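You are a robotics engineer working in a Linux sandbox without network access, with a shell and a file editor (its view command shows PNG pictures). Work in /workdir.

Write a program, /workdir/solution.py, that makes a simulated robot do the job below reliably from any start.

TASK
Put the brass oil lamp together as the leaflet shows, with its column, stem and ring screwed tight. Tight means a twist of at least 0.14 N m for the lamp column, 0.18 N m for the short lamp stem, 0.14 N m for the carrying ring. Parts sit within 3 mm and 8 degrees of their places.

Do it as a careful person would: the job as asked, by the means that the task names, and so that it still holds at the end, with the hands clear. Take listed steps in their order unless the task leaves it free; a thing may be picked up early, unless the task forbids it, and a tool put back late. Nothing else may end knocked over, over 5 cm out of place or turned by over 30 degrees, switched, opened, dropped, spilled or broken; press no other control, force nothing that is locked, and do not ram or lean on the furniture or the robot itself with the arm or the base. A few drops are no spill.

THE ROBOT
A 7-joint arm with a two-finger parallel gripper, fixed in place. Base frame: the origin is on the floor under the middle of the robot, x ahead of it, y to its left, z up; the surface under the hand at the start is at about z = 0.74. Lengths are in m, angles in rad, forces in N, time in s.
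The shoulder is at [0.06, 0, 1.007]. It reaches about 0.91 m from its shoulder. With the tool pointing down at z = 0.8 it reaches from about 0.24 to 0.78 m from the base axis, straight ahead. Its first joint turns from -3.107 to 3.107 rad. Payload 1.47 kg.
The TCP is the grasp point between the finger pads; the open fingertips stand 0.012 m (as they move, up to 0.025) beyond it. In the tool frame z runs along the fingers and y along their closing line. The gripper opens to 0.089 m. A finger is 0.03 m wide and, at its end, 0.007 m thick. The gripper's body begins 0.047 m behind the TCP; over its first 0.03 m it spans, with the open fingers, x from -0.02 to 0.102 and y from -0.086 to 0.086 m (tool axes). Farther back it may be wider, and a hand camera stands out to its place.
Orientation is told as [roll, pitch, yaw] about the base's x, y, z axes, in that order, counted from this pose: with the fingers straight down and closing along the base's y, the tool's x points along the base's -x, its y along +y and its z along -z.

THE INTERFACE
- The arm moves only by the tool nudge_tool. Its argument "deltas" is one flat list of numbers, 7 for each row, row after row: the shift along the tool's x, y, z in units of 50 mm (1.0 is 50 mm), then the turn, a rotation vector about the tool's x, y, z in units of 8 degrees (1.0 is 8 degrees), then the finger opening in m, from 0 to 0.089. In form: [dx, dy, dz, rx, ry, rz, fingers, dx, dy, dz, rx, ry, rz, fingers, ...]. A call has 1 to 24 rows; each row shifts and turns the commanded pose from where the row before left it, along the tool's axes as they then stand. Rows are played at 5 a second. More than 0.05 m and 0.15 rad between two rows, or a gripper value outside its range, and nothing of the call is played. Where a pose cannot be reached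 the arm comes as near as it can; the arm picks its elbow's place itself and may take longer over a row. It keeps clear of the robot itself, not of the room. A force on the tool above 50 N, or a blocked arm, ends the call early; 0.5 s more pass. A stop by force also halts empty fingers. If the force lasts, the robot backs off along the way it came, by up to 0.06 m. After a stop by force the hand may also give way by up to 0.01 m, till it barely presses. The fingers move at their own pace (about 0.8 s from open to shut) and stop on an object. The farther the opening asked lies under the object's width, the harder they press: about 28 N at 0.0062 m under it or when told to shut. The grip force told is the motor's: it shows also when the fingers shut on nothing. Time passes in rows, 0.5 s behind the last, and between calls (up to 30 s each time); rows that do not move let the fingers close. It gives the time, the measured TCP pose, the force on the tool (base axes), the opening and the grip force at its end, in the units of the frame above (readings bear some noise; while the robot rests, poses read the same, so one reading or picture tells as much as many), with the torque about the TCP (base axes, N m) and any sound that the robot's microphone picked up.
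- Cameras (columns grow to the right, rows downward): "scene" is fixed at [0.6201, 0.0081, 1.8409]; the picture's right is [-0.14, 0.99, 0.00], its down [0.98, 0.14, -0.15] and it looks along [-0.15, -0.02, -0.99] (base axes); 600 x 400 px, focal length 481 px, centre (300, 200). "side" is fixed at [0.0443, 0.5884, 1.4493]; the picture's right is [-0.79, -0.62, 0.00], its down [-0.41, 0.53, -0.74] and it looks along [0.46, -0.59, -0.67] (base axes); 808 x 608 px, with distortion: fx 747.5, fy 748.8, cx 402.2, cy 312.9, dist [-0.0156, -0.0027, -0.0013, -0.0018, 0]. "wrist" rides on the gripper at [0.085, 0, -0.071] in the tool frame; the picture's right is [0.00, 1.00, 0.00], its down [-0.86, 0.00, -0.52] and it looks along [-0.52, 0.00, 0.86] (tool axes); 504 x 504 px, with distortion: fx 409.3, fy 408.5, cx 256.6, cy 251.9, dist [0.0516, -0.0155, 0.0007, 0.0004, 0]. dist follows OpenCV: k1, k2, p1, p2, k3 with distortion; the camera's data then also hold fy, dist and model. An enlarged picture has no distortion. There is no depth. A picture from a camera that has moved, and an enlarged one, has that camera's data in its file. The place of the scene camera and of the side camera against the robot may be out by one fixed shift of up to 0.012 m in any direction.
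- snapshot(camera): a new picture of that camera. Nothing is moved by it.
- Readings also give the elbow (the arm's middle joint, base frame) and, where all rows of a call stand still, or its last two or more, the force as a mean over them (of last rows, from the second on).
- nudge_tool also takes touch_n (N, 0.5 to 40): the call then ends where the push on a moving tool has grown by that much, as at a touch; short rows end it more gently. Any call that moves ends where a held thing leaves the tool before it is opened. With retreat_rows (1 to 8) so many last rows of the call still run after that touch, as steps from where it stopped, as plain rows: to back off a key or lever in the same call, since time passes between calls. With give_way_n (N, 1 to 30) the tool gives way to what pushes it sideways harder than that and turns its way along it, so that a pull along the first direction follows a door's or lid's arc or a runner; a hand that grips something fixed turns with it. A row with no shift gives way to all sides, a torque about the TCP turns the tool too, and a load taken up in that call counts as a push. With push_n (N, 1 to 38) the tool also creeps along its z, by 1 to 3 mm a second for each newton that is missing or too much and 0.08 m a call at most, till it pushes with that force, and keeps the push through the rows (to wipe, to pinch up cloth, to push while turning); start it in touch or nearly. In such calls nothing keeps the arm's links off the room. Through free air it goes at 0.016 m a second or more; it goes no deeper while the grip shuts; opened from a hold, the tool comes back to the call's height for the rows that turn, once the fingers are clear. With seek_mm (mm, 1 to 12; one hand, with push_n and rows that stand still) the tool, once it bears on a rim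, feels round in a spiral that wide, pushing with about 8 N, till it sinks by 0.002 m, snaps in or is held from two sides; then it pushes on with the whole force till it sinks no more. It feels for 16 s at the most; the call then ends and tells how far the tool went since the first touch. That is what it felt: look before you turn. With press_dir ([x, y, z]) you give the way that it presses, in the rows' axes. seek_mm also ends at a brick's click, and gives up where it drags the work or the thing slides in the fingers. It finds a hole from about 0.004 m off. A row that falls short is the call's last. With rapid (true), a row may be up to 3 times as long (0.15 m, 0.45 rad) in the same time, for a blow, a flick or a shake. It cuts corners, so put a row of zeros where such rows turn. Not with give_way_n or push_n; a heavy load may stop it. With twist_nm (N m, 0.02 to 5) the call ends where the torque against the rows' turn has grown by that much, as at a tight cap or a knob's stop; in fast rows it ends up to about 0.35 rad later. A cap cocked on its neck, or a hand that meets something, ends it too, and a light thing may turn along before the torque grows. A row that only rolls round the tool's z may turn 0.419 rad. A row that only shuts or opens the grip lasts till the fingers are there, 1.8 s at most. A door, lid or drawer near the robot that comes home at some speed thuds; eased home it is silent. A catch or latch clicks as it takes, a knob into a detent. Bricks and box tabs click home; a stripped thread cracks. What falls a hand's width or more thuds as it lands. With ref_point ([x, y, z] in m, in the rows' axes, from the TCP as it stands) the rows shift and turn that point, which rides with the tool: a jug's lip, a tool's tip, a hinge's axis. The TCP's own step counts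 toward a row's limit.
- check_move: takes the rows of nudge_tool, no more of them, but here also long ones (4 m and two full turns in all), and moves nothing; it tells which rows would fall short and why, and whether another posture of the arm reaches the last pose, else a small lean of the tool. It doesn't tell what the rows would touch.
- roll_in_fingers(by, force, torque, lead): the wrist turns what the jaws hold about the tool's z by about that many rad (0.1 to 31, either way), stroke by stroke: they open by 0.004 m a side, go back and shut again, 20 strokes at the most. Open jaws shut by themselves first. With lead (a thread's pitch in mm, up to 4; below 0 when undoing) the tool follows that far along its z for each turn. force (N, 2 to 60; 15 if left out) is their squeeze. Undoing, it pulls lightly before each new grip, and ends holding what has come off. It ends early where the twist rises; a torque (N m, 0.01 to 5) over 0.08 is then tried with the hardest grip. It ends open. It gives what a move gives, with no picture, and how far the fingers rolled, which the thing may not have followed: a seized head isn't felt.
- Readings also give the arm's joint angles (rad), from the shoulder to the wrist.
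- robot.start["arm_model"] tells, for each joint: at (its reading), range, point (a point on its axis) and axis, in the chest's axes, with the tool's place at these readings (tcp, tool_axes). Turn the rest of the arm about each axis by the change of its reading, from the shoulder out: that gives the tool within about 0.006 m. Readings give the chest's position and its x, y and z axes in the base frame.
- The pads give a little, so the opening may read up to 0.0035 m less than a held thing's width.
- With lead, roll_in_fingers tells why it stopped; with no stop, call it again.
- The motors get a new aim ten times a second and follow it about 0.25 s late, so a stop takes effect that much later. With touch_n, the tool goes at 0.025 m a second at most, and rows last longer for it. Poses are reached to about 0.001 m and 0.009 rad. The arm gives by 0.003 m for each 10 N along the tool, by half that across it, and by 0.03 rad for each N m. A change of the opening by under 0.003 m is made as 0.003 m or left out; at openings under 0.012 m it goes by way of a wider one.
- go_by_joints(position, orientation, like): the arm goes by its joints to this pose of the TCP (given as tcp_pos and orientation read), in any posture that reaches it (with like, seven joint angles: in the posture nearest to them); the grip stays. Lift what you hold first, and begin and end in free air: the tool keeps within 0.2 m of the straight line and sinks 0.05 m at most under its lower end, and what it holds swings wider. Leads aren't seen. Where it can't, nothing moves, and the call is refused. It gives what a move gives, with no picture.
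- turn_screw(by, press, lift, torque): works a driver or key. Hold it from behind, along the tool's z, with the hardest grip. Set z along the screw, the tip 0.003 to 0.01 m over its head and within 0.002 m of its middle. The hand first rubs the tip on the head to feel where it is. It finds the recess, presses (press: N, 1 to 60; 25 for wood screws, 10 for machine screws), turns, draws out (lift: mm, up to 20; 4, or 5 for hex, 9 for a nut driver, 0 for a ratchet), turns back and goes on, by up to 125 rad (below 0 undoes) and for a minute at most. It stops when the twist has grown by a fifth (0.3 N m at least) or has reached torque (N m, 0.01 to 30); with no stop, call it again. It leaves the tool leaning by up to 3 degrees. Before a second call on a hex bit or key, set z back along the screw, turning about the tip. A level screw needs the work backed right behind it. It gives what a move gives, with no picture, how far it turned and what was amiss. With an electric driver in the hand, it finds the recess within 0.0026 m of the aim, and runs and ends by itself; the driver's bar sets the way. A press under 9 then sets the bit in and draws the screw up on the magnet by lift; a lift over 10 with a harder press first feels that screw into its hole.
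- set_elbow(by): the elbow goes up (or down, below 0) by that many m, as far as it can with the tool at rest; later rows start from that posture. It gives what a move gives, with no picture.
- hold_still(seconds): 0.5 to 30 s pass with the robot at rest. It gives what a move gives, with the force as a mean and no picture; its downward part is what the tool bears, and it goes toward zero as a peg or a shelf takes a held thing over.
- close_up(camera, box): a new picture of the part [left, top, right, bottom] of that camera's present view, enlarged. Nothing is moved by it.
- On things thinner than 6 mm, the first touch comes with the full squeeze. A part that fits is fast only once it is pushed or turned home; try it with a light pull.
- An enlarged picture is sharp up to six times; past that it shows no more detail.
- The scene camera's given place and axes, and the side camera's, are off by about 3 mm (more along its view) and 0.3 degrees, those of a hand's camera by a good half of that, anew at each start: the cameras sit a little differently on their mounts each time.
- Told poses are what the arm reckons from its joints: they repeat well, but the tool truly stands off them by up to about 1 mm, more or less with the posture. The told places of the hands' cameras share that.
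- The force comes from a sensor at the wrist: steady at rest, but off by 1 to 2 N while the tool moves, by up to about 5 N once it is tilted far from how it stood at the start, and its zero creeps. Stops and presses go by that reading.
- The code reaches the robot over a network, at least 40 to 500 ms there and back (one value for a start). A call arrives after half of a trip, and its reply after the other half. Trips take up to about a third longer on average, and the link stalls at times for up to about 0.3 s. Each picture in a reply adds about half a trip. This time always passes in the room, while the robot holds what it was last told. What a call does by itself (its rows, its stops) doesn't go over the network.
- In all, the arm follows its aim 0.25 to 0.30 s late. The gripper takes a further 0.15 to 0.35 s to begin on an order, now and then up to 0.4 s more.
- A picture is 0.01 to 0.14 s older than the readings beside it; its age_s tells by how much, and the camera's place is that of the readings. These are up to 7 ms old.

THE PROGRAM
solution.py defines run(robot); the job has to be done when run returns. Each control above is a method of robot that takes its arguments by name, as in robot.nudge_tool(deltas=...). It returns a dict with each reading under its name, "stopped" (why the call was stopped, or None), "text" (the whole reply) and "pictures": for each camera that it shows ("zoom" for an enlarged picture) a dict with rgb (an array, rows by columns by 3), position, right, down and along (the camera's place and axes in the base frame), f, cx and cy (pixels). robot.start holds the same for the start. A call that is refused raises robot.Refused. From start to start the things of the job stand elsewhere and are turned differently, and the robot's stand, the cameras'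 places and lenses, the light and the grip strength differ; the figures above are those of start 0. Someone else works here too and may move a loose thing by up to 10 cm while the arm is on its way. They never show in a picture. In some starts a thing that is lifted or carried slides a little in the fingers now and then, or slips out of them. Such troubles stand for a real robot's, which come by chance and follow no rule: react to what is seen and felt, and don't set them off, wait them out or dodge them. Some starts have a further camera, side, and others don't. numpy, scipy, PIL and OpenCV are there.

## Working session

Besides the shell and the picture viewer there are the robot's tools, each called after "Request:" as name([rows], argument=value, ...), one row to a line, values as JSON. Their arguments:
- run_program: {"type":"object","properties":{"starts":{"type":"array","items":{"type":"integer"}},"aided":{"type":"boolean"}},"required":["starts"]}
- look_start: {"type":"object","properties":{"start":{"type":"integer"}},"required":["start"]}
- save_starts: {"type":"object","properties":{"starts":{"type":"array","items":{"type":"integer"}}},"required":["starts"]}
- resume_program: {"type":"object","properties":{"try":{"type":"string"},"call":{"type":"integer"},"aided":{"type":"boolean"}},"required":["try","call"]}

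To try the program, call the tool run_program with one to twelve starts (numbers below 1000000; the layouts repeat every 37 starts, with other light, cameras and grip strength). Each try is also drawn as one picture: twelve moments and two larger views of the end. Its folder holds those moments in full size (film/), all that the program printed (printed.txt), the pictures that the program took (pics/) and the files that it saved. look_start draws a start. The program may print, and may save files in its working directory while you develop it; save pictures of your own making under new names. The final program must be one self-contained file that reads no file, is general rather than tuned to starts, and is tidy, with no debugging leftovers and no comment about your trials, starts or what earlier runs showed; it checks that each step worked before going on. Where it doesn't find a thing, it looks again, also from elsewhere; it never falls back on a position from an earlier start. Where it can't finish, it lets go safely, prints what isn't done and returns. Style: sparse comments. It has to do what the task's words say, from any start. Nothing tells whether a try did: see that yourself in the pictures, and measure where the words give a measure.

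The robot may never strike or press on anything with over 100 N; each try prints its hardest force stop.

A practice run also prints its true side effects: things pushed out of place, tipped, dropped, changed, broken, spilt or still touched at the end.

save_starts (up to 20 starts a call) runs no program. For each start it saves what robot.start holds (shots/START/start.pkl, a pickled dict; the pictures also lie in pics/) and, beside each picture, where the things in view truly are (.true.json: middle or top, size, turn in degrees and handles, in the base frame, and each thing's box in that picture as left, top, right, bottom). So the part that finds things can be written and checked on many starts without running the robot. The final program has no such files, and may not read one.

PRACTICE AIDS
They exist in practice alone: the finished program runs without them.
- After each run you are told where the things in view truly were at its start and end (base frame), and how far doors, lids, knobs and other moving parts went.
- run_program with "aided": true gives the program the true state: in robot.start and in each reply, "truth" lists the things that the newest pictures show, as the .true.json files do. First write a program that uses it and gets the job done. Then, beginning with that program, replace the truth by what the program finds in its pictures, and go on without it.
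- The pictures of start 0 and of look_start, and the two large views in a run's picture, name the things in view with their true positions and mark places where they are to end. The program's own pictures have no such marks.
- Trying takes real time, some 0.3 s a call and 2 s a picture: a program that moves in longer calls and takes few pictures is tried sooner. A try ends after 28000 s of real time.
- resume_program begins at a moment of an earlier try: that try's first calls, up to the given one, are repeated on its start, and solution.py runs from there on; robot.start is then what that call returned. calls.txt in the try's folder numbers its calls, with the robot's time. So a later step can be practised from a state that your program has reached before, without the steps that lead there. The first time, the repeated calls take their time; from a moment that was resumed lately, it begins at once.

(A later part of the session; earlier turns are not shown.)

View /workdir/runs/062_start22/film.png

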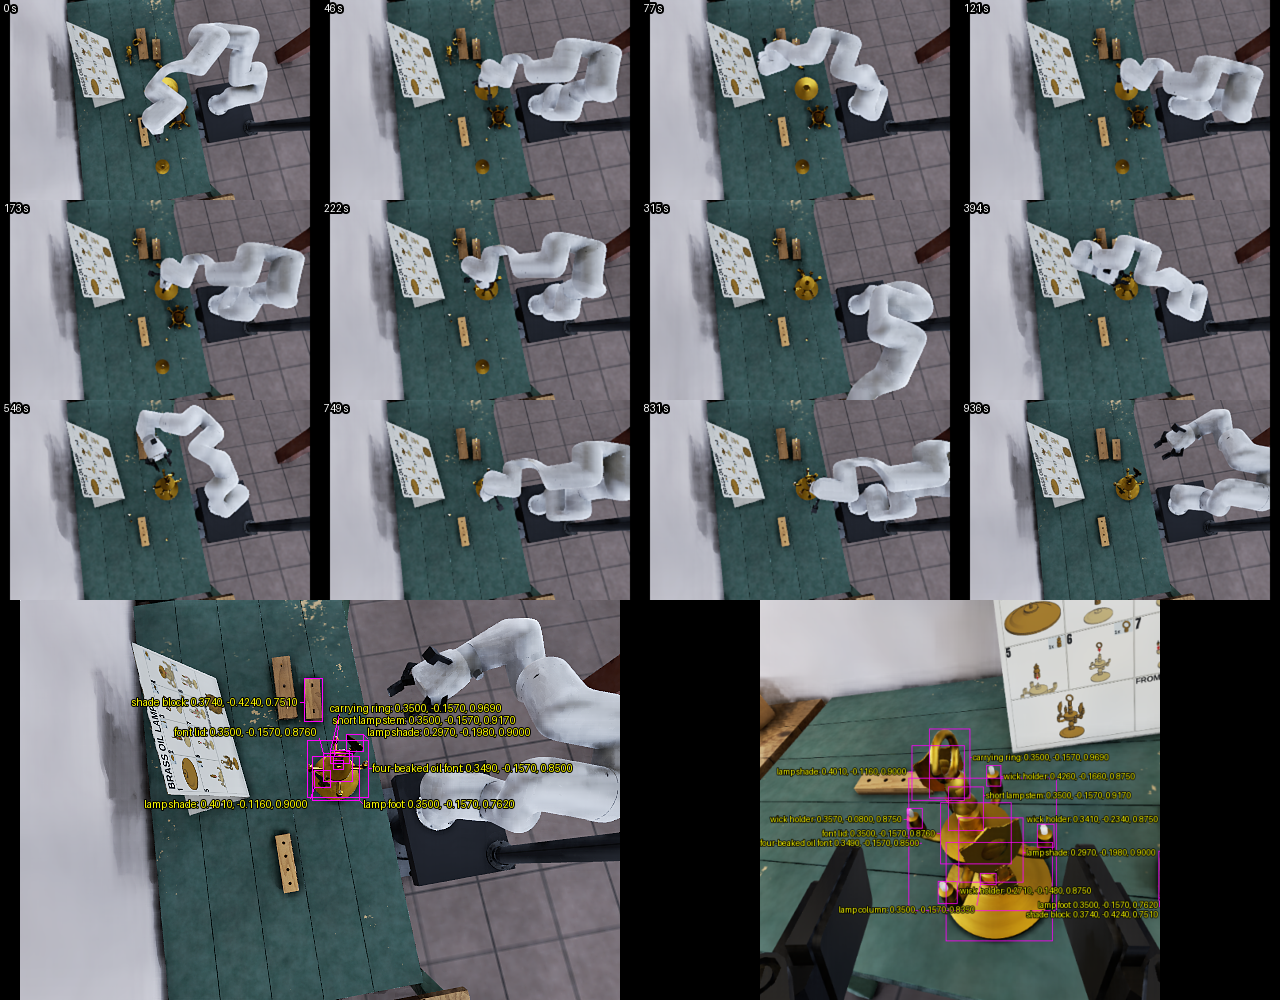

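Request:
run_program(starts=[57,58,79,78,61,62,60,74,75,76,83,86])

```text
start 57: the program ran to its end; ended at 955 s after 545 calls; force stops 0; side effects: none; picture: runs/063_start57/film.png
truly, at the start (base frame, m): lamp foot middle [0.54, 0.397, 0.762], turned -124.0 degrees; four-beaked oil font middle [0.281, 0.329, 0.758], turned 154.0 degrees; wick holder middle [0.29, 0.479, 0.758], turned -28.0 degrees; wick holder middle [0.479, 0.517, 0.758], turned 42.0 degrees; wick holder middle [0.394, 0.466, 0.758], turned -101.0 degrees; wick holder middle [0.403, 0.647, 0.758], turned -85.0 degrees; font lid middle [0.014, 0.666, 0.75], turned -166.0 degrees; lamp shade middle [0.565, 0.192, 0.793], turned -57.0 degrees; lamp shade middle [0.614, 0.117, 0.793], turned -57.0 degrees; lamp column middle [0.672, 0.338, 0.755], turned -130.0 degrees; short lamp stem middle [0.543, 0.135, 0.759], turned -84.0 degrees; carrying ring middle [0.722, 0.024, 0.748], turned 28.0 degrees; wick block middle [0.29, 0.615, 0.749], turned -45.0 degrees
truly, at the end (base frame, m): lamp foot middle [0.485, 0.333, 0.762], turned -123.0 degrees; four-beaked oil font middle [0.485, 0.333, 0.85], turned 69.0 degrees; wick holder middle [0.454, 0.405, 0.875], turned -41.0 degrees; wick holder middle [0.556, 0.365, 0.875], turned 71.0 degrees; wick holder middle [0.516, 0.262, 0.875], turned -93.0 degrees; wick holder middle [0.414, 0.302, 0.875], turned -94.0 degrees; font lid middle [0.485, 0.332, 0.876], turned 127.0 degrees; lamp shade middle [0.509, 0.395, 0.9], turned -21.0 degrees; lamp shade middle [0.461, 0.271, 0.9], turned 159.0 degrees; lamp column middle [0.485, 0.333, 0.835], turned 135.0 degrees; short lamp stem middle [0.485, 0.333, 0.917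], turned -27.0 degrees; carrying ring middle [0.485, 0.333, 0.969], turned 19.0 degrees; shade block middle [0.589, 0.154, 0.751], turned -57.0 degrees; peg board middle [0.679, 0.184, 0.751], turned -45.0 degrees
The column is tight at 0.24 N m.
Setback: the stem slipped out of the fingers.
The stem is tight at 0.31 N m.
The ring is tight at 0.35 N m.

start 58: the program ran to its end; ended at 769 s after 520 calls; force stops 0; side effects: none; picture: runs/063_start58/film.png
truly, at the start (base frame, m): lamp foot middle [0.578, 0.407, 0.762], turned 82.0 degrees; four-beaked oil font middle [0.225, 0.451, 0.758], turned -76.0 degrees; wick holder middle [0.482, 0.501, 0.758], turned 86.0 degrees; wick holder middle [0.355, 0.756, 0.758], turned -157.0 degrees; wick holder middle [0.492, 0.56, 0.758], turned 61.0 degrees; wick holder middle [0.423, 0.219, 0.758], turned -93.0 degrees; font lid middle [0.197, 0.693, 0.75], turned 115.0 degrees; lamp shade middle [0.59, 0.131, 0.793], turned -45.0 degrees; lamp shade middle [0.654, 0.067, 0.793], turned -45.0 degrees; lamp column middle [0.57, 0.205, 0.756], turned -108.0 degrees; short lamp stem middle [0.523, 0.112, 0.753], turned -130.0 degrees; carrying ring middle [0.651, 0.166, 0.748], turned -98.0 degrees; shade block middle [0.622, 0.099, 0.751], turned -45.0 degrees
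truly, at the end (base frame, m): lamp foot middle [0.438, 0.364, 0.762], turned 82.0 degrees; four-beaked oil font middle [0.439, 0.364, 0.85], turned -8.0 degrees; wick holder middle [0.392, 0.426, 0.875], turned 57.0 degrees; wick holder middle [0.485, 0.301, 0.875], turned -84.0 degrees; wick holder middle [0.501, 0.41, 0.875], turned 93.0 degrees; wick holder middle [0.376, 0.317, 0.875], turned -80.0 degrees; font lid middle [0.438, 0.364, 0.876], turned 57.0 degrees; lamp shade middle [0.504, 0.355, 0.9], turned -98.0 degrees; lamp shade middle [0.373, 0.373, 0.9], turned -98.0 degrees; lamp column middle [0.438, 0.364, 0.835], turned 107.0 degrees; short lamp stem middle [0.438, 0.364, 0.917], turned -81.0 degrees; carrying ring middle [0.438, 0.364, 0.969], turned 58.0 degrees; shade block middle [0.623, 0.099, 0.751], turned -45.0 degrees
The column is tight at 0.23 N m.
The stem is tight at 0.31 N m.
The ring is tight at 0.38 N m.

start 79: the program ran to its end; ended at 896 s after 555 calls; force stops 0; side effects: none; picture: runs/063_start79/film.png
truly, at the start (base frame, m): lamp foot middle [0.636, 0.379, 0.762], turned -94.0 degrees; four-beaked oil font middle [0.374, 0.436, 0.758], turned -20.0 degrees; wick holder middle [0.586, 0.522, 0.758], turned 116.0 degrees; wick holder middle [0.415, 0.278, 0.758], turned -28.0 degrees; wick holder middle [0.262, 0.493, 0.758], turned -6.0 degrees; wick holder middle [0.531, 0.293, 0.758], turned 125.0 degrees; font lid middle [0.195, 0.611, 0.75], turned 130.0 degrees; lamp shade middle [0.686, 0.117, 0.793], turned -50.0 degrees; lamp shade middle [0.744, 0.048, 0.793], turned -50.0 degrees; lamp column middle [0.627, 0.164, 0.756], turned -95.0 degrees; short lamp stem middle [0.813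, -0.02, 0.754], turned -175.0 degrees; carrying ring middle [0.594, 0.086, 0.748], turned 91.0 degrees
truly, at the end (base frame, m): lamp foot middle [0.636, 0.379, 0.762], turned -95.0 degrees; four-beaked oil font middle [0.636, 0.379, 0.85], turned 120.0 degrees; wick holder middle [0.586, 0.522, 0.758], turned 116.0 degrees; wick holder middle [0.415, 0.278, 0.758], turned -28.0 degrees; wick holder middle [0.262, 0.493, 0.758], turned -6.0 degrees; wick holder middle [0.531, 0.293, 0.758], turned 125.0 degrees; font lid middle [0.636, 0.379, 0.876], turned 130.0 degrees; lamp shade middle [0.686, 0.117, 0.793], turned -49.0 degrees; lamp shade middle [0.744, 0.048, 0.793], turned -49.0 degrees; lamp column middle [0.636, 0.379, 0.835], turned -122.0 degrees; short lamp stem middle [0.636, 0.379, 0.921], turned -79.0 degrees; carrying ring middle [0.594, 0.086, 0.748], turned 91.0 degrees; shade block middle [0.715, 0.082, 0.751], turned -49.0 degrees; leaflet middle [0.822, 0.567, 0.873], turned -41.0 degrees; peg board middle [0.856, 0.149, 0.751], turned -45.0 degrees; wick block middle [0.467, 0.58, 0.749], turned -45.0 degrees
Setback: the foot cannot be taken where it lies.
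The column is tight at 0.24 N m.
Setback: no free pose in reach.
Setback: the stem does not sit in its place.
Setback: no free pose in reach.
Setback: the stem does not sit in its place.
Setback: no free pose in reach.
Setback: the stem does not sit in its place.
Setback: no free pose in reach.
Setback: the stem does not sit in its place.
Setback: no free pose in reach.
Setback: the stem does not sit in its place.
Setback: no free pose in reach.
Setback: the stem does not sit in its place.
Setback: no free pose in reach.
Setback: the stem does not sit in its place.
Setback: no free pose in reach.
Setback: the stem does not sit in its place.
Setback: no free pose in reach.
Setback: the stem does not sit in its place.
Setback: no free pose in reach.
Setback: the stem does not sit in its place.
Setback: no free pose in reach.
Setback: the stem does not sit in its place.
Setback: no free pose in reach.
Setback: the stem does not sit in its place.
Setback: no free pose in reach.
Setback: the stem does not sit in its place.
Setback: no free pose in reach.
Setback: the stem does not sit in its place.
Setback: no free pose in reach.
Setback: the stem does not sit in its place.
Setback: no free pose in reach.
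Setback: the stem does not sit in its place.
Setback: no free pose in reach.
Setback: the stem does not sit in its place.
Setback: no free pose in reach.
Setback: the stem does not sit in its place.
Setback: no free pose in reach.
Setback: the stem does not sit in its place.
Setback: no free pose in reach.
Setback: the stem does not sit in its place.
Setback: no free pose in reach.
Setback: the stem does not sit in its place.
Setback: no free pose in reach.
Setback: the stem does not sit in its place.
Setback: no free pose in reach.
Setback: the stem does not sit in its place.
Setback: no free pose in reach.
Setback: the stem does not sit in its place.
Setback: no free pose in reach.
Setback: the stem does not sit in its place.
Setback: no free pose in reach.
Setback: the stem does not sit in its place.
Setback: no free pose in reach.
Setback: the stem does not sit in its place.
Setback: no free pose in reach.
Setback: the stem does not sit in its place.
Setback: no free pose in reach.
Setback: the stem does not sit in its place.
Setback: no free pose in reach.
Not done: stem, ring, wick holder, wick holder, wick holder, wick holder, shade, shade; no free pose in reach.

start 78: the program ran to its end; ended at 903 s after 567 calls; force stops 0; side effects: none; picture: runs/063_start78/film.png
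truly, at the start (base frame, m): lamp foot middle [0.614, 0.256, 0.762], turned -32.0 degrees; four-beaked oil font middle [0.246, 0.464, 0.758], turned -112.0 degrees; wick holder middle [0.433, 0.346, 0.758], turned -28.0 degrees; wick holder middle [0.531, 0.339, 0.758], turned -17.0 degrees; wick holder middle [0.574, 0.493, 0.758], turned -119.0 degrees; wick holder middle [0.494, 0.406, 0.758], turned 36.0 degrees; font lid middle [0.37, 0.256, 0.75], turned 68.0 degrees; lamp shade middle [0.604, 0.059, 0.793], turned -40.0 degrees; lamp shade middle [0.673, 0.002, 0.793], turned -40.0 degrees; lamp column middle [0.787, 0.135, 0.767], turned 29.0 degrees; short lamp stem middle [0.769, 0.052, 0.754], turned 12.0 degrees; carrying ring middle [0.857, 0.235, 0.748], turned -177.0 degrees; shade block middle [0.639, 0.03, 0.751], turned -40.0 degrees
truly, at the end (base frame, m): lamp foot middle [0.526, 0.208, 0.762], turned -32.0 degrees; four-beaked oil font middle [0.526, 0.209, 0.85], turned -33.0 degrees; wick holder middle [0.542, 0.132, 0.875], turned -41.0 degrees; wick holder middle [0.51, 0.286, 0.875], turned -10.0 degrees; wick holder middle [0.449, 0.193, 0.875], turned 164.0 degrees; wick holder middle [0.603, 0.224, 0.875], turned 58.0 degrees; font lid middle [0.526, 0.208, 0.876], turned 49.0 degrees; lamp shade middle [0.471, 0.246, 0.9], turned 57.0 degrees; lamp shade middle [0.581, 0.173, 0.9], turned -123.0 degrees; lamp column middle [0.526, 0.208, 0.835], turned 139.0 degrees; short lamp stem middle [0.526, 0.208, 0.917], turned 71.0 degrees; carrying ring middle [0.526, 0.208, 0.969], turned -170.0 degrees; shade block middle [0.639, 0.03, 0.751], turned -39.0 degrees
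Setback: the foot was not seen from all round.
The column is tight at 0.26 N m.
The stem is tight at 0.37 N m.
The ring is tight at 0.41 N m.

start 61: the program ran to its end; ended at 805 s after 511 calls; force stops 0; side effects: none; picture: runs/063_start61/film.png
truly, at the start (base frame, m): lamp foot middle [0.554, 0.306, 0.762], turned -127.0 degrees; four-beaked oil font middle [0.332, 0.25, 0.758], turned -151.0 degrees; wick holder middle [0.494, 0.501, 0.758], turned -73.0 degrees; wick holder middle [0.448, 0.37, 0.758], turned 28.0 degrees; wick holder middle [0.509, 0.451, 0.758], turned -24.0 degrees; wick holder middle [0.291, 0.471, 0.758], turned -114.0 degrees; font lid middle [0.166, 0.585, 0.75], turned -107.0 degrees; lamp shade middle [0.621, -0.037, 0.793], turned -23.0 degrees; lamp shade middle [0.704, -0.072, 0.793], turned -23.0 degrees; lamp column middle [0.62, 0.166, 0.756], turned 135.0 degrees; short lamp stem middle [0.781, 0.005, 0.754], turned 61.0 degrees; carrying ring middle [0.819, -0.066, 0.748], turned 57.0 degrees; wick block middle [0.396, 0.509, 0.749], turned -45.0 degrees
truly, at the end (base frame, m): lamp foot middle [0.555, 0.306, 0.762], turned -127.0 degrees; four-beaked oil font middle [0.554, 0.306, 0.85], turned -98.0 degrees; wick holder middle [0.617, 0.352, 0.875], turned -32.0 degrees; wick holder middle [0.508, 0.369, 0.875], turned 9.0 degrees; wick holder middle [0.601, 0.243, 0.875], turned -41.0 degrees; wick holder middle [0.491, 0.259, 0.875], turned -138.0 degrees; font lid middle [0.555, 0.306, 0.876], turned -160.0 degrees; lamp shade middle [0.545, 0.24, 0.9], turned -8.0 degrees; lamp shade middle [0.564, 0.371, 0.9], turned 171.0 degrees; lamp column middle [0.555, 0.306, 0.835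], turned -82.0 degrees; short lamp stem middle [0.555, 0.306, 0.917], turned -28.0 degrees; carrying ring middle [0.555, 0.306, 0.969], turned 50.0 degrees
The column is tight at 0.22 N m.
The stem is tight at 0.31 N m.
The ring is tight at 0.31 N m.

start 62: the program ran to its end; ended at 810 s after 528 calls; force stops 0; side effects: none; picture: runs/063_start62/film.png
truly, at the start (base frame, m): lamp foot middle [0.516, 0.244, 0.762], turned 65.0 degrees; four-beaked oil font middle [0.384, 0.375, 0.758], turned -140.0 degrees; wick holder middle [0.475, 0.631, 0.758], turned -29.0 degrees; wick holder middle [0.233, 0.673, 0.758], turned -160.0 degrees; wick holder middle [0.592, 0.383, 0.758], turned -39.0 degrees; wick holder middle [0.373, 0.52, 0.758], turned -168.0 degrees; font lid middle [0.209, 0.52, 0.75], turned 163.0 degrees; lamp shade middle [0.651, 0.146, 0.793], turned -71.0 degrees; lamp shade middle [0.68, 0.061, 0.793], turned -71.0 degrees; lamp column middle [0.563, 0.017, 0.756], turned 173.0 degrees; short lamp stem middle [0.867, -0.006, 0.754], turned -127.0 degrees; carrying ring middle [0.866, 0.163, 0.753], turned 110.0 degrees; shade block middle [0.666, 0.103, 0.751], turned -71.0 degrees
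truly, at the end (base frame, m): lamp foot middle [0.516, 0.243, 0.762], turned 66.0 degrees; four-beaked oil font middle [0.516, 0.243, 0.85], turned -22.0 degrees; wick holder middle [0.445, 0.213, 0.875], turned -29.0 degrees; wick holder middle [0.547, 0.171, 0.875], turned 138.0 degrees; wick holder middle [0.486, 0.315, 0.875], turned 19.0 degrees; wick holder middle [0.588, 0.274, 0.875], turned -169.0 degrees; font lid middle [0.516, 0.243, 0.876], turned 112.0 degrees; lamp shade middle [0.577, 0.219, 0.9], turned -113.0 degrees; lamp shade middle [0.455, 0.267, 0.9], turned 68.0 degrees; lamp column middle [0.516, 0.243, 0.835], turned 126.0 degrees; short lamp stem middle [0.516, 0.243, 0.917], turned -53.0 degrees; carrying ring middle [0.516, 0.243, 0.969], turned -173.0 degrees; shade block middle [0.665, 0.103, 0.751], turned -71.0 degrees
The column is tight at 0.23 N m.
The stem is tight at 0.32 N m.
The ring is tight at 0.31 N m.

start 60: the program ran to its end; ended at 1051 s after 598 calls; force stops 0; side effects: none; picture: runs/063_start60/film.png
truly, at the start (base frame, m): lamp foot middle [0.536, 0.169, 0.762], turned 105.0 degrees; four-beaked oil font middle [0.318, 0.33, 0.758], turned -56.0 degrees; wick holder middle [0.221, 0.383, 0.758], turned 51.0 degrees; wick holder middle [0.49, 0.501, 0.758], turned -24.0 degrees; wick holder middle [0.368, 0.118, 0.758], turned 170.0 degrees; wick holder middle [0.575, 0.313, 0.758], turned -135.0 degrees; font lid middle [0.253, 0.468, 0.75], turned 142.0 degrees; lamp shade middle [0.687, 0.01, 0.793], turned -47.0 degrees; lamp shade middle [0.748, -0.055, 0.793], turned -47.0 degrees; lamp column middle [0.725, -0.135, 0.756], turned -107.0 degrees; short lamp stem middle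 [0.592, -0.028, 0.753], turned -134.0 degrees; carrying ring middle [0.908, 0.065, 0.748], turned 159.0 degrees; wick block middle [0.396, 0.509, 0.749], turned -45.0 degrees
truly, at the end (base frame, m): lamp foot middle [0.536, 0.17, 0.762], turned 104.0 degrees; four-beaked oil font middle [0.536, 0.169, 0.85], turned -49.0 degrees; wick holder middle [0.458, 0.174, 0.875], turned -4.0 degrees; wick holder middle [0.531, 0.091, 0.875], turned -44.0 degrees; wick holder middle [0.541, 0.247, 0.875], turned -180.0 degrees; wick holder middle [0.614, 0.164, 0.875], turned 76.0 degrees; font lid middle [0.536, 0.17, 0.876], turned 93.0 degrees; lamp shade middle [0.492, 0.219, 0.9], turned 41.0 degrees; lamp shade middle [0.579, 0.119, 0.9], turned -139.0 degrees; lamp column middle [0.536, 0.17, 0.835], turned 96.0 degrees; short lamp stem middle [0.536, 0.17, 0.917], turned 97.0 degrees; carrying ring middle [0.536, 0.17, 0.969], turned 32.0 degrees; shade block middle [0.717, -0.023, 0.751], turned -47.0 degrees
The column is tight at 0.22 N m.
Setback: the stem slipped out of the fingers.
The stem is tight at 0.32 N m.
Setback: the ring slipped out of the fingers.
Setback: the fingers missed the ring.
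The ring is tight at 0.36 N m.

start 74: the program ran to its end; ended at 842 s after 494 calls; force stops 0; side effects: none; picture: runs/063_start74/film.png
truly, at the start (base frame, m): lamp foot middle [0.471, -0.073, 0.762], turned -82.0 degrees; four-beaked oil font middle [0.404, 0.13, 0.758], turned 153.0 degrees; wick holder middle [0.425, 0.27, 0.758], turned -57.0 degrees; wick holder middle [0.636, -0.009, 0.758], turned 161.0 degrees; wick holder middle [0.62, 0.044, 0.758], turned 42.0 degrees; wick holder middle [0.595, -0.015, 0.758], turned -99.0 degrees; font lid middle [0.452, 0.348, 0.75], turned -162.0 degrees; lamp shade middle [0.455, -0.234, 0.793], turned -62.0 degrees; lamp shade middle [0.497, -0.313, 0.793], turned -62.0 degrees; lamp column middle [0.629, -0.176, 0.755], turned 49.0 degrees; short lamp stem middle [0.588, -0.454, 0.754], turned -133.0 degrees; carrying ring middle [0.342, -0.364, 0.748], turned 68.0 degrees; wick block middle [0.59, 0.23, 0.749], turned -90.0 degrees
truly, at the end (base frame, m): lamp foot middle [0.47, -0.072, 0.762], turned -82.0 degrees; four-beaked oil font middle [0.471, -0.072, 0.85], turned 73.0 degrees; wick holder middle [0.433, -0.004, 0.875], turned -104.0 degrees; wick holder middle [0.402, -0.109, 0.875], turned 114.0 degrees; wick holder middle [0.508, -0.14, 0.875], turned -6.0 degrees; wick holder middle [0.54, -0.035, 0.875], turned -87.0 degrees; font lid middle [0.47, -0.072, 0.876], turned 155.0 degrees; lamp shade middle [0.49, -0.009, 0.9], turned -17.0 degrees; lamp shade middle [0.452, -0.136, 0.9], turned 164.0 degrees; lamp column middle [0.47, -0.072, 0.835], turned 49.0 degrees; short lamp stem middle [0.47, -0.072, 0.917], turned -107.0 degrees; carrying ring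 middle [0.47, -0.072, 0.969], turned 163.0 degrees; shade block middle [0.476, -0.273, 0.751], turned -62.0 degrees
The column is tight at 0.26 N m.
The stem is tight at 0.31 N m.
The ring is tight at 0.31 N m.

start 75: the program ran to its end; ended at 1129 s after 749 calls; force stops 0; side effects: none; picture: runs/063_start75/film.png
truly, at the start (base frame, m): lamp foot middle [0.474, -0.226, 0.762], turned -145.0 degrees; four-beaked oil font middle [0.306, -0.029, 0.758], turned 178.0 degrees; wick holder middle [0.587, -0.083, 0.758], turned 164.0 degrees; wick holder middle [0.464, -0.07, 0.758], turned -159.0 degrees; wick holder middle [0.438, 0.337, 0.758], turned 20.0 degrees; wick holder middle [0.742, 0.181, 0.758], turned -61.0 degrees; font lid middle [0.378, 0.122, 0.75], turned -19.0 degrees; lamp shade middle [0.276, -0.304, 0.793], turned -76.0 degrees; lamp shade middle [0.297, -0.391, 0.793], turned -76.0 degrees; lamp column middle [0.496, -0.393, 0.757], turned -137.0 degrees; short lamp stem middle [0.553, -0.571, 0.765], turned 96.0 degrees; carrying ring middle [0.589, -0.402, 0.755], turned 76.0 degrees; shade block middle [0.286, -0.347, 0.751], turned -76.0 degrees; peg board middle [0.542, -0.475, 0.751], turned -92.0 degrees
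truly, at the end (base frame, m): lamp foot middle [0.467, -0.227, 0.762], turned -152.0 degrees; four-beaked oil font middle [0.467, -0.227, 0.85], turned -118.0 degrees; wick holder middle [0.393, -0.251, 0.875], turned 37.0 degrees; wick holder middle [0.491, -0.301, 0.875], turned 157.0 degrees; wick holder middle [0.542, -0.204, 0.875], turned 118.0 degrees; wick holder middle [0.444, -0.153, 0.875], turned -52.0 degrees; font lid middle [0.467, -0.227, 0.876], turned -65.0 degrees; lamp shade middle [0.498, -0.168, 0.9], turned -27.0 degrees; lamp shade middle [0.437, -0.286, 0.9], turned 152.0 degrees; lamp column middle [0.467, -0.227, 0.835], turned -81.0 degrees; short lamp stem middle [0.467, -0.227, 0.917], turned -103.0 degrees; carrying ring middle [0.467, -0.227, 0.969], turned -28.0 degrees; shade block middle [0.308, -0.428, 0.751], turned -76.0 degrees; peg board middle [0.542, -0.475, 0.751], turned -92.0 degrees
The column is tight at 0.25 N m.
Setback: the lid does not go in.
The stem is tight at 0.32 N m.
The ring is tight at 0.31 N m.
Setback: the shade has shifted in the fingers.
Setback: the wick holder does not sit in its place.
Setback: the wick holder cannot be taken where it lies.

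start 76: the program ran to its end; ended at 758 s after 502 calls; force stops 0; side effects: none; picture: runs/063_start76/film.png
truly, at the start (base frame, m): lamp foot middle [0.528, -0.218, 0.762], turned 170.0 degrees; four-beaked oil font middle [0.435, -0.006, 0.758], turned -17.0 degrees; wick holder middle [0.475, 0.21, 0.758], turned 90.0 degrees; wick holder middle [0.691, -0.019, 0.758], turned 145.0 degrees; wick holder middle [0.492, 0.126, 0.758], turned 173.0 degrees; wick holder middle [0.374, -0.186, 0.758], turned 1.0 degrees; font lid middle [0.544, 0.323, 0.75], turned -71.0 degrees; lamp shade middle [0.325, -0.294, 0.793], turned -54.0 degrees; lamp shade middle [0.378, -0.367, 0.793], turned -54.0 degrees; lamp column middle [0.707, -0.223, 0.755], turned 132.0 degrees; short lamp stem middle [0.38, -0.26, 0.754], turned 58.0 degrees; carrying ring middle [0.694, -0.167, 0.748], turned -165.0 degrees; wick block middle [0.59, 0.13, 0.749], turned -90.0 degrees; leaflet middle [0.849, -0.082, 0.873], turned -90.0 degrees
truly, at the end (base frame, m): lamp foot middle [0.529, -0.216, 0.762], turned 167.0 degrees; four-beaked oil font middle [0.53, -0.215, 0.85], turned -175.0 degrees; wick holder middle [0.48, -0.275, 0.875], turned 56.0 degrees; wick holder middle [0.59, -0.264, 0.875], turned 170.0 degrees; wick holder middle [0.58, -0.155, 0.875], turned 139.0 degrees; wick holder middle [0.47, -0.165, 0.875], turned -13.0 degrees; font lid middle [0.53, -0.216, 0.876], turned -137.0 degrees; lamp shade middle [0.596, -0.209, 0.9], turned -85.0 degrees; lamp shade middle [0.464, -0.222, 0.9], turned 95.0 degrees; lamp column middle [0.529, -0.216, 0.835], turned -123.0 degrees; short lamp stem middle [0.529, -0.216, 0.917], turned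 46.0 degrees; carrying ring middle [0.529, -0.216, 0.969], turned 157.0 degrees; shade block middle [0.351, -0.33, 0.751], turned -54.0 degrees; peg board middle [0.56, -0.45, 0.751], turned -90.0 degrees
The column is tight at 0.24 N m.
The stem is tight at 0.34 N m.
The ring is tight at 0.34 N m.

start 83: the program ran to its end; ended at 1032 s after 503 calls; force stops 0; side effects: none; picture: runs/063_start83/film.png
truly, at the start (base frame, m): lamp foot middle [0.564, 0.095, 0.762], turned 174.0 degrees; four-beaked oil font middle [0.355, 0.329, 0.758], turned 89.0 degrees; wick holder middle [0.548, 0.266, 0.758], turned -176.0 degrees; wick holder middle [0.497, 0.419, 0.758], turned 157.0 degrees; wick holder middle [0.606, 0.247, 0.758], turned 131.0 degrees; wick holder middle [0.651, 0.498, 0.758], turned -146.0 degrees; font lid middle [0.38, 0.554, 0.75], turned -55.0 degrees; lamp shade middle [0.439, -0.065, 0.793], turned -98.0 degrees; lamp shade middle [0.426, -0.154, 0.793], turned -98.0 degrees; lamp column middle [0.668, -0.31, 0.76], turned -114.0 degrees; short lamp stem middle [0.663, -0.02, 0.753], turned -115.0 degrees; carrying ring middle [0.322, -0.242, 0.748], turned -72.0 degrees; shade block middle [0.433, -0.109, 0.751], turned -98.0 degrees; peg board middle [0.653, -0.182, 0.751], turned -84.0 degrees
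truly, at the end (base frame, m): lamp foot middle [0.564, 0.097, 0.762], turned 172.0 degrees; four-beaked oil font middle [0.564, 0.098, 0.85], turned 128.0 degrees; wick holder middle [0.573, 0.175, 0.875], turned 173.0 degrees; wick holder middle [0.554, 0.021, 0.875], turned 126.0 degrees; wick holder middle [0.641, 0.089, 0.875], turned 139.0 degrees; wick holder middle [0.487, 0.108, 0.875], turned -119.0 degrees; font lid middle [0.564, 0.097, 0.876], turned -105.0 degrees; lamp shade middle [0.605, 0.046, 0.9], turned -142.0 degrees; lamp shade middle [0.524, 0.15, 0.9], turned 38.0 degrees; lamp column middle [0.564, 0.097, 0.835], turned -64.0 degrees; short lamp stem middle [0.564, 0.098, 0.917], turned -161.0 degrees; carrying ring middle [0.564, 0.098, 0.969], turned 3.0 degrees; shade block middle [0.432, -0.109, 0.751], turned -98.0 degrees; peg board middle [0.653, -0.182, 0.751], turned -84.0 degrees
The column is tight at 0.25 N m.
The stem is tight at 0.28 N m.
The ring is tight at 0.31 N m.

start 86: the program crashed; ended at 80 s after 45 calls; force stops 0; side effects: none; picture: runs/063_start86/film.png
truly, at the start (base frame, m): lamp foot middle [0.559, -0.026, 0.762], turned 93.0 degrees; four-beaked oil font middle [0.35, 0.085, 0.758], turned 158.0 degrees; wick holder middle [0.405, -0.16, 0.758], turned 63.0 degrees; wick holder middle [0.681, 0.272, 0.758], turned 35.0 degrees; wick holder middle [0.441, -0.073, 0.758], turned -175.0 degrees; wick holder middle [0.479, 0.162, 0.758], turned -165.0 degrees; font lid middle [0.406, 0.341, 0.75], turned 103.0 degrees; lamp shade middle [0.29, -0.319, 0.793], turned -85.0 degrees; lamp shade middle [0.298, -0.408, 0.793], turned -85.0 degrees; lamp column middle [0.569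, -0.25, 0.756], turned -168.0 degrees; short lamp stem middle [0.475, -0.251, 0.754], turned -29.0 degrees; carrying ring middle [0.541, -0.52, 0.748], turned 168.0 degrees; wick block middle [0.54, 0.18, 0.749], turned -90.0 degrees; leaflet middle [0.773, -0.012, 0.873], turned -90.0 degrees
truly, at the end (base frame, m): lamp foot middle [0.559, -0.026, 0.762], turned 93.0 degrees; four-beaked oil font middle [0.35, 0.085, 0.758], turned 158.0 degrees; wick holder middle [0.405, -0.16, 0.758], turned 63.0 degrees; wick holder middle [0.681, 0.272, 0.758], turned 35.0 degrees; wick holder middle [0.441, -0.073, 0.758], turned -175.0 degrees; wick holder middle [0.479, 0.162, 0.758], turned -165.0 degrees; font lid middle [0.406, 0.341, 0.75], turned 103.0 degrees; lamp shade middle [0.29, -0.319, 0.793], turned -85.0 degrees; lamp shade middle [0.298, -0.408, 0.793], turned -85.0 degrees; lamp column middle [0.569, -0.25, 0.756], turned -168.0 degrees; short lamp stem middle [0.475, -0.251, 0.754], turned -29.0 degrees; carrying ring middle [0.567, -0.465, 0.748], turned 173.0 degrees; peg board middle [0.482, -0.445, 0.751], turned -86.0 degrees; leaflet middle [0.773, -0.012, 0.873], turned -90.0 degrees; shade block middle [0.294, -0.363, 0.751], turned -85.0 degrees; wick block middle [0.54, 0.18, 0.749], turned -90.0 degrees
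Setback: the column cannot be made out.
Traceback (most recent call last):
  File "solution.py", line 1564, in work
    self.step()
    ~~~~~~~~~^^
  File "solution.py", line 2147, in _saving
    pickle.dump(dict(things=[enc(t) for t in self.things], arm={k: v for k, v in a.__dict__.items() if k not in ('things', 'chain', 'held')}, chain=enc(a.chain),
    ~~~~~~~~~~~^^^^^^^^^^^^^^^^^^^^^^^^^^^^^^^^^^^^^^^^^^^^^^^^^^^^^^^^^^^^^^^^^^^^^^^^^^^^^^^^^^^^^^^^^^^^^^^^^^^^^^^^^^^^^^^^^^^^^^^^^^^^^^^^^^^^^^^^^^^^^^^^^^
_pickle.PicklingError: Can't pickle <class '<run_path>.Thing'>: import of module '<run_path>' failed

During handling of the above exception, another exception occurred:

Traceback (most recent call last):
  File "solution.py", line 2168, in run
    if robot.start['time_s'] < 0.5: return _run(robot)
                                           ~~~~^^^^^^^
  File "solution.py", line 2098, in run
    reason = job.work()
  File "solution.py", line 1565, in work
    except (Setback, self.arm.robot.Refused) as setback:
                     ^^^^^^^^^^^^^^^^^^^^^^
AttributeError: 'NoneType' object has no attribute 'Refused'
```

```bash
cd /workdir; awk '$1<200' runs/063_start79/trace.txt | grep -av "twist\|NOTE table\|NOTE posture\|lens\|NOTE tipped" | cut -c1-220 | head -90; cat dev/dbg.py
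```

```text
   0.0 c0 -- 
  12.8 c17 survey; missing [] #1
  28.4 c23 locate foot 0.947 [0.637 0.378 0.763] 0.05929 #2
  53.3 c35 plan foot inf 0 
  53.3 c35 plan foot inf 0 
  56.1 c36 NOTE ways [[-0.086, 0.004, -0.045, 0.0], [-0.087, 0.013, -0.059, 0.0], [-0.088, -0.018, -0.057, 0.0], [-0.088, -0.011, -0.059, 0.0]] 
  58.8 c37 NOTE drag foot [0.636 0.379 0.784] [ 0.004 -0.045  0.   ] 0.2066 
  62.5 c38 stopped: stopped in row 15: the force on the tool changed by as much as was asked; the commanded po [-0.3  0.   0.7] [-0.02  0.02 -0.01] 
  64.6 c39 dragged [0.1 0.1 0.1] [0.64  0.334 0.798] 
  66.2 c40 -- 
  70.0 c43 doubtful [('foot', 0.06, array([0.64 , 0.335, 0.763])), ('foot', 0.91, array([0.636, 0.379, 0.763]))] #3
  70.0 c44 locate foot 0.9737 [0.636 0.38  0.763] 0.07951 #4
  70.0 c44 plan foot inf 0 
  70.0 c44 plan foot inf 0 
  73.1 c45 NOTE ways [[-0.078, 0.004, -0.12, 0.0], [-0.087, 0.01, -0.059, 0.0], [-0.087, -0.006, -0.06, 0.0], [-0.088, -0.03, -0.132, 0.0]] 
  76.3 c46 NOTE drag foot [0.636 0.379 0.784] [ 0.004 -0.12   0.   ] 0.2292 
  80.1 c47 stopped: stopped in row 16: the force on the tool changed by as much as was asked; the commanded po [-0.2  0.   0.8] [-0.03  0.02  0.  ] 
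  84.0 c48 dragged [ 0.   0.1 -0.1] [0.64  0.259 0.772] 
  85.5 c49 -- 
  89.2 c52 doubtful [('foot', 0.12, array([0.641, 0.26 , 0.763])), ('foot', 0.94, array([0.636, 0.38 , 0.762]))] #5
  91.1 c55 locate foot 0.9485 [0.636 0.379 0.763] 0.05922 #6
  91.1 c55 plan foot inf 0 
  91.1 c55 plan foot inf 0 
  94.0 c56 NOTE ways [[-0.072, -0.001, -0.12, 0.0], [-0.085, -0.008, -0.059, 0.0], [-0.087, 0.007, -0.06, 0.0], [-0.09, -0.018, -0.041, 0.0]] 
  96.7 c57 NOTE drag foot [0.636 0.378 0.784] [-0.001 -0.12   0.   ] 0.2562 
 100.5 c58 stopped: stopped in row 16: the force on the tool changed by as much as was asked; the commanded po [-0.1 -0.1  1.1] [-0.02  0.05 -0.02] 
 104.6 c59 dragged [-0.1  0.1  0. ] [0.635 0.258 0.769] 
 106.1 c60 -- 
 110.8 c63 doubtful [('foot', 0.13, array([0.635, 0.259, 0.763])), ('foot', 0.92, array([0.636, 0.38 , 0.762]))] #7
 112.9 c66 locate foot 0.9466 [0.636 0.379 0.763] 0.05184 #8
 112.9 c66 plan foot inf 0 
 112.9 c66 plan foot inf 0 
 116.5 c67 NOTE ways [[-0.087, -0.011, -0.059, 0.0], [-0.09, -0.003, -0.045, 0.0], [-0.09, 0.004, -0.06, 0.0], [-0.091, -0.02, -0.041, 0.0]] 
 119.6 c68 NOTE drag foot [0.636 0.379 0.784] [-0.011 -0.059  0.   ] 0.2066 
 123.4 c69 stopped: stopped in row 16: the force on the tool changed by as much as was asked; the commanded po [-0.1 -0.1  0.6] [ 0.    0.03 -0.01] 
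 125.9 c70 dragged [-0.1  0.1  0.1] [0.624 0.32  0.789] 
 127.4 c71 -- 
 130.9 c74 doubtful [('foot', 0.08, array([0.625, 0.321, 0.763])), ('foot', 0.92, array([0.636, 0.379, 0.763]))] #9
 130.9 c75 locate foot 0.975 [0.636 0.38  0.763] 0.0764 #10
 130.9 c75 plan foot inf 0 
 130.9 c75 plan foot inf 0 
 134.2 c76 NOTE ways [[-0.076, 0.003, -0.12, 0.0], [-0.084, -0.032, -0.131, 0.0], [-0.086, -0.006, -0.06, 0.0], [-0.087, 0.009, -0.059, 0.0]] 
 137.2 c77 NOTE drag foot [0.636 0.379 0.784] [ 0.003 -0.12   0.   ] 0.3341 
 141.1 c78 stopped: stopped in row 16: the force on the tool changed by as much as was asked; the commanded po [-0.1  0.1  0.3] [-0.01 -0.02 -0.01] 
 145.2 c79 dragged [-0.2  0.1 -0.3] [0.639 0.258 0.771] 
 146.7 c80 -- 
 150.3 c83 doubtful [('foot', 0.13, array([0.639, 0.26 , 0.763])), ('foot', 0.93, array([0.636, 0.38 , 0.762]))] #11
 153.0 c86 locate foot 0.9508 [0.636 0.379 0.763] 0.05351 #12
 153.0 c86 plan foot inf 0 
 153.0 c86 plan foot inf 0 
 153.0 c86 plan foot inf 0 
 153.0 c86 SETBACK the foot cannot be taken where it lies 
 153.0 c86 -- 
 156.6 c90 locate foot 0.947 [0.636 0.379 0.763] 0.05716 #13
 156.6 c90 plan foot inf 0 
 156.6 c90 plan foot inf 0 
 159.4 c91 NOTE ways [[-0.087, -0.012, -0.059, 0.0], [-0.09, -0.003, -0.045, 0.0], [-0.09, 0.004, -0.06, 0.0], [-0.091, -0.015, -0.043, 0.0]] 
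 162.1 c92 NOTE drag foot [0.636 0.378 0.784] [-0.012 -0.059  0.   ] 0.2066 
 166.0 c93 stopped: stopped in row 16: the force on the tool changed by as much as was asked; the commanded po [-0.5 -0.1  0.8] [-0.04 -0.01 -0.02] 
 168.5 c94 dragged [0.1 0.3 0. ] [0.624 0.319 0.789] 
 170.0 c95 -- 
 173.8 c98 doubtful [('foot', 0.08, array([0.624, 0.321, 0.763])), ('foot', 0.91, array([0.636, 0.379, 0.763]))] #14
 175.8 c101 locate foot 0.9499 [0.636 0.379 0.763] 0.04617 #15
 175.8 c101 plan foot inf 0 
 175.8 c101 plan foot inf 0 
 178.9 c102 NOTE ways [[-0.075, 0.002, -0.12, 0.0], [-0.087, -0.007, -0.06, 0.0], [-0.088, 0.009, -0.059, 0.0], [-0.088, -0.015, -0.058, 0.0]] 
 182.1 c103 NOTE drag foot [0.636 0.378 0.784] [ 0.002 -0.12   0.   ] 0.1146 
 185.9 c104 stopped: stopped in row 16: the force on the tool changed by as much as was asked; the commanded po [-0.4 -0.1  0.8] [-0.03  0.    0.  ] 
 190.0 c105 dragged [-0.1  0.1  0. ] [0.638 0.258 0.768] 
 191.5 c106 -- 
 195.3 c109 doubtful [('foot', 0.13, array([0.638, 0.259, 0.763])), ('foot', 0.92, array([0.636, 0.38 , 0.762]))] #16
 198.1 c112 locate foot 0.9524 [0.636 0.38  0.763] 0.05271 #17
 198.1 c112 plan foot inf 0 
 198.1 c112 plan foot inf 0 
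import os, pickle, time
np.set_printoptions(precision=3, suppress=True, linewidth=200)
_J = {'n': 0, 'job': None}
def _fmt(x):
    if isinstance(x, (float, np.floating)): return '%.4g' % x
    if isinstance(x, (list, tuple)) and x and all(isinstance(v, (float, np.floating)) for v in x): return str(np.array(x))
    return str(x)
def trace(*a, pic=None, things=(), job=None):
    if job is not None:
        _J['job'] = job; return
    j = _J['job']
    if j is None: return
    tag = ''
    if pic is not None:
        _J['n'] += 1; tag = '#%d' % _J['n']
        os.makedirs('dbg', exist_ok=True)
        im = (255 * (pic.rgb[:, :, ::-1] / 255.) ** 0.8).astype(np.uint8)
        im[pic.seen == 0] = im[pic.seen == 0] // 2 + np.array([50, 0, 0], np.uint8)
        for t in things:
            c = edge_clues(pic, t, list(things) + [o for o in j.things if o.kind != t.kind or np.linalg.norm(o.centre - t.centre) > 0.02], 1.5 * MM)
            if c:
                for u, r in zip(pic.project(c[0]), c[2]):
                    cv2.circle(im, (int(u[0] * 8), int(u[1] * 8)), 6, (255, 0, 255) if r else (255, 255, 0), -1, cv2.LINE_AA, 3)
        cv2.imwrite('dbg/%03d_%s.jpg' % (_J['n'], '_'.join(str(x).replace(' ', '') for x in a[:2] if isinstance(x, str))), im)
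        if pic.tool is not None:
            pickle.dump(dict(jpg=cv2.imencode('.png', pic.rgb)[1], C=pic.C, f=pic.f, middle=pic.middle, seen=np.packbits(pic.seen), tool=pic.tool,
                             shown=[(t.kind, t.T) for t in things], all=[(t.kind, t.T, t.fitted) for t in j.things]), open('dbg/%03d.pkl' % _J['n'], 'wb'))
    print('%6.1f c%d' % (j.arm.reply['time_s'], _J.get('calls', 0)), ' '.join(_fmt(x) for x in a), tag, file=open('trace.txt', 'a'), flush=True)
class _Counted:
    def __init__(s, r): s.__dict__['r'] = r
    def __getattr__(s, n):
        v = getattr(s.r, n)
        if n in ('start', 'Refused'): return v
        def call(**k):
            out = v(**k); _J['calls'] = _J.get('calls', 0) + 1; return out
        return call
_step = Job.step
def _saving(self):
    a = self.arm
    robot, a.robot = a.robot, None
    cams, a.cameras = a.cameras, {k: dict(v, rgb=np.zeros(v['rgb'].shape[:2] + (0,), np.uint8)) for k, v in a.cameras.items()}
    shapes = [t.shape for t in self.things]
    for t in self.things: t.shape = None
    enc = lambda o: None if o is None else dict(o.__dict__)
    pickle.dump(dict(things=[enc(t) for t in self.things], arm={k: v for k, v in a.__dict__.items() if k not in ('things', 'chain', 'held')}, chain=enc(a.chain),
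                     held=self.things.index(a.held) if a.held else None, grasp=self.grasp and {k: v for k, v in self.grasp.__dict__.items() if k != 'seat'},
                     vetted=[i for i, t in enumerate(self.things) if t in self.vetted], rest={k: v for k, v in self.__dict__.items() if k not in ('things', 'arm', 'grasp', 'vetted')}, calls=_J.get('calls', 0), n=_J['n']), open('state_%d.pkl' % _J.get('calls', 0), 'wb'))
    for t, s in zip(self.things, shapes): t.shape = s
    a.robot, a.cameras = robot, cams
    trace('--')
    return _step(self)
Job.step = _saving
def _restore(path, robot):
    S = pickle.load(open(path, 'rb'))
    def make(c, d):
        o = c.__new__(c); o.__dict__.update(d); return o
    job = make(Job, S['rest']); job.things = [make(Thing, dict(d, shape=SHAPES[d['kind']])) for d in S['things']]
    job.vetted = [job.things[i] for i in S.get('vetted', [])]
    job.grasp = S['grasp'] and make(Grasp, S['grasp'])
    job.arm = make(Arm, dict(S['arm'], things=job.things, chain=make(Chain, S['chain']), robot=robot, held=None if S['held'] is None else job.things[S['held']]))
    _J['calls'], _J['n'] = S['calls'], S['n']
    return job
_run = run
def run(robot):
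    robot = _Counted(robot)
    if robot.start['time_s'] < 0.5: return _run(robot)
    job = _restore(open('/workdir/dev/resume.txt').read().strip(), robot)
    trace(job=job)
    job.__dict__.setdefault('inspected', False); job.arm.__dict__.setdefault('shunned', [])
    if os.path.exists('/workdir/dev/hook.py'): exec(open("/workdir/dev/hook.py").read(), globals(), dict(job=job))
    _t0 = job.arm.reply['time_s']
    print(job.work())
```

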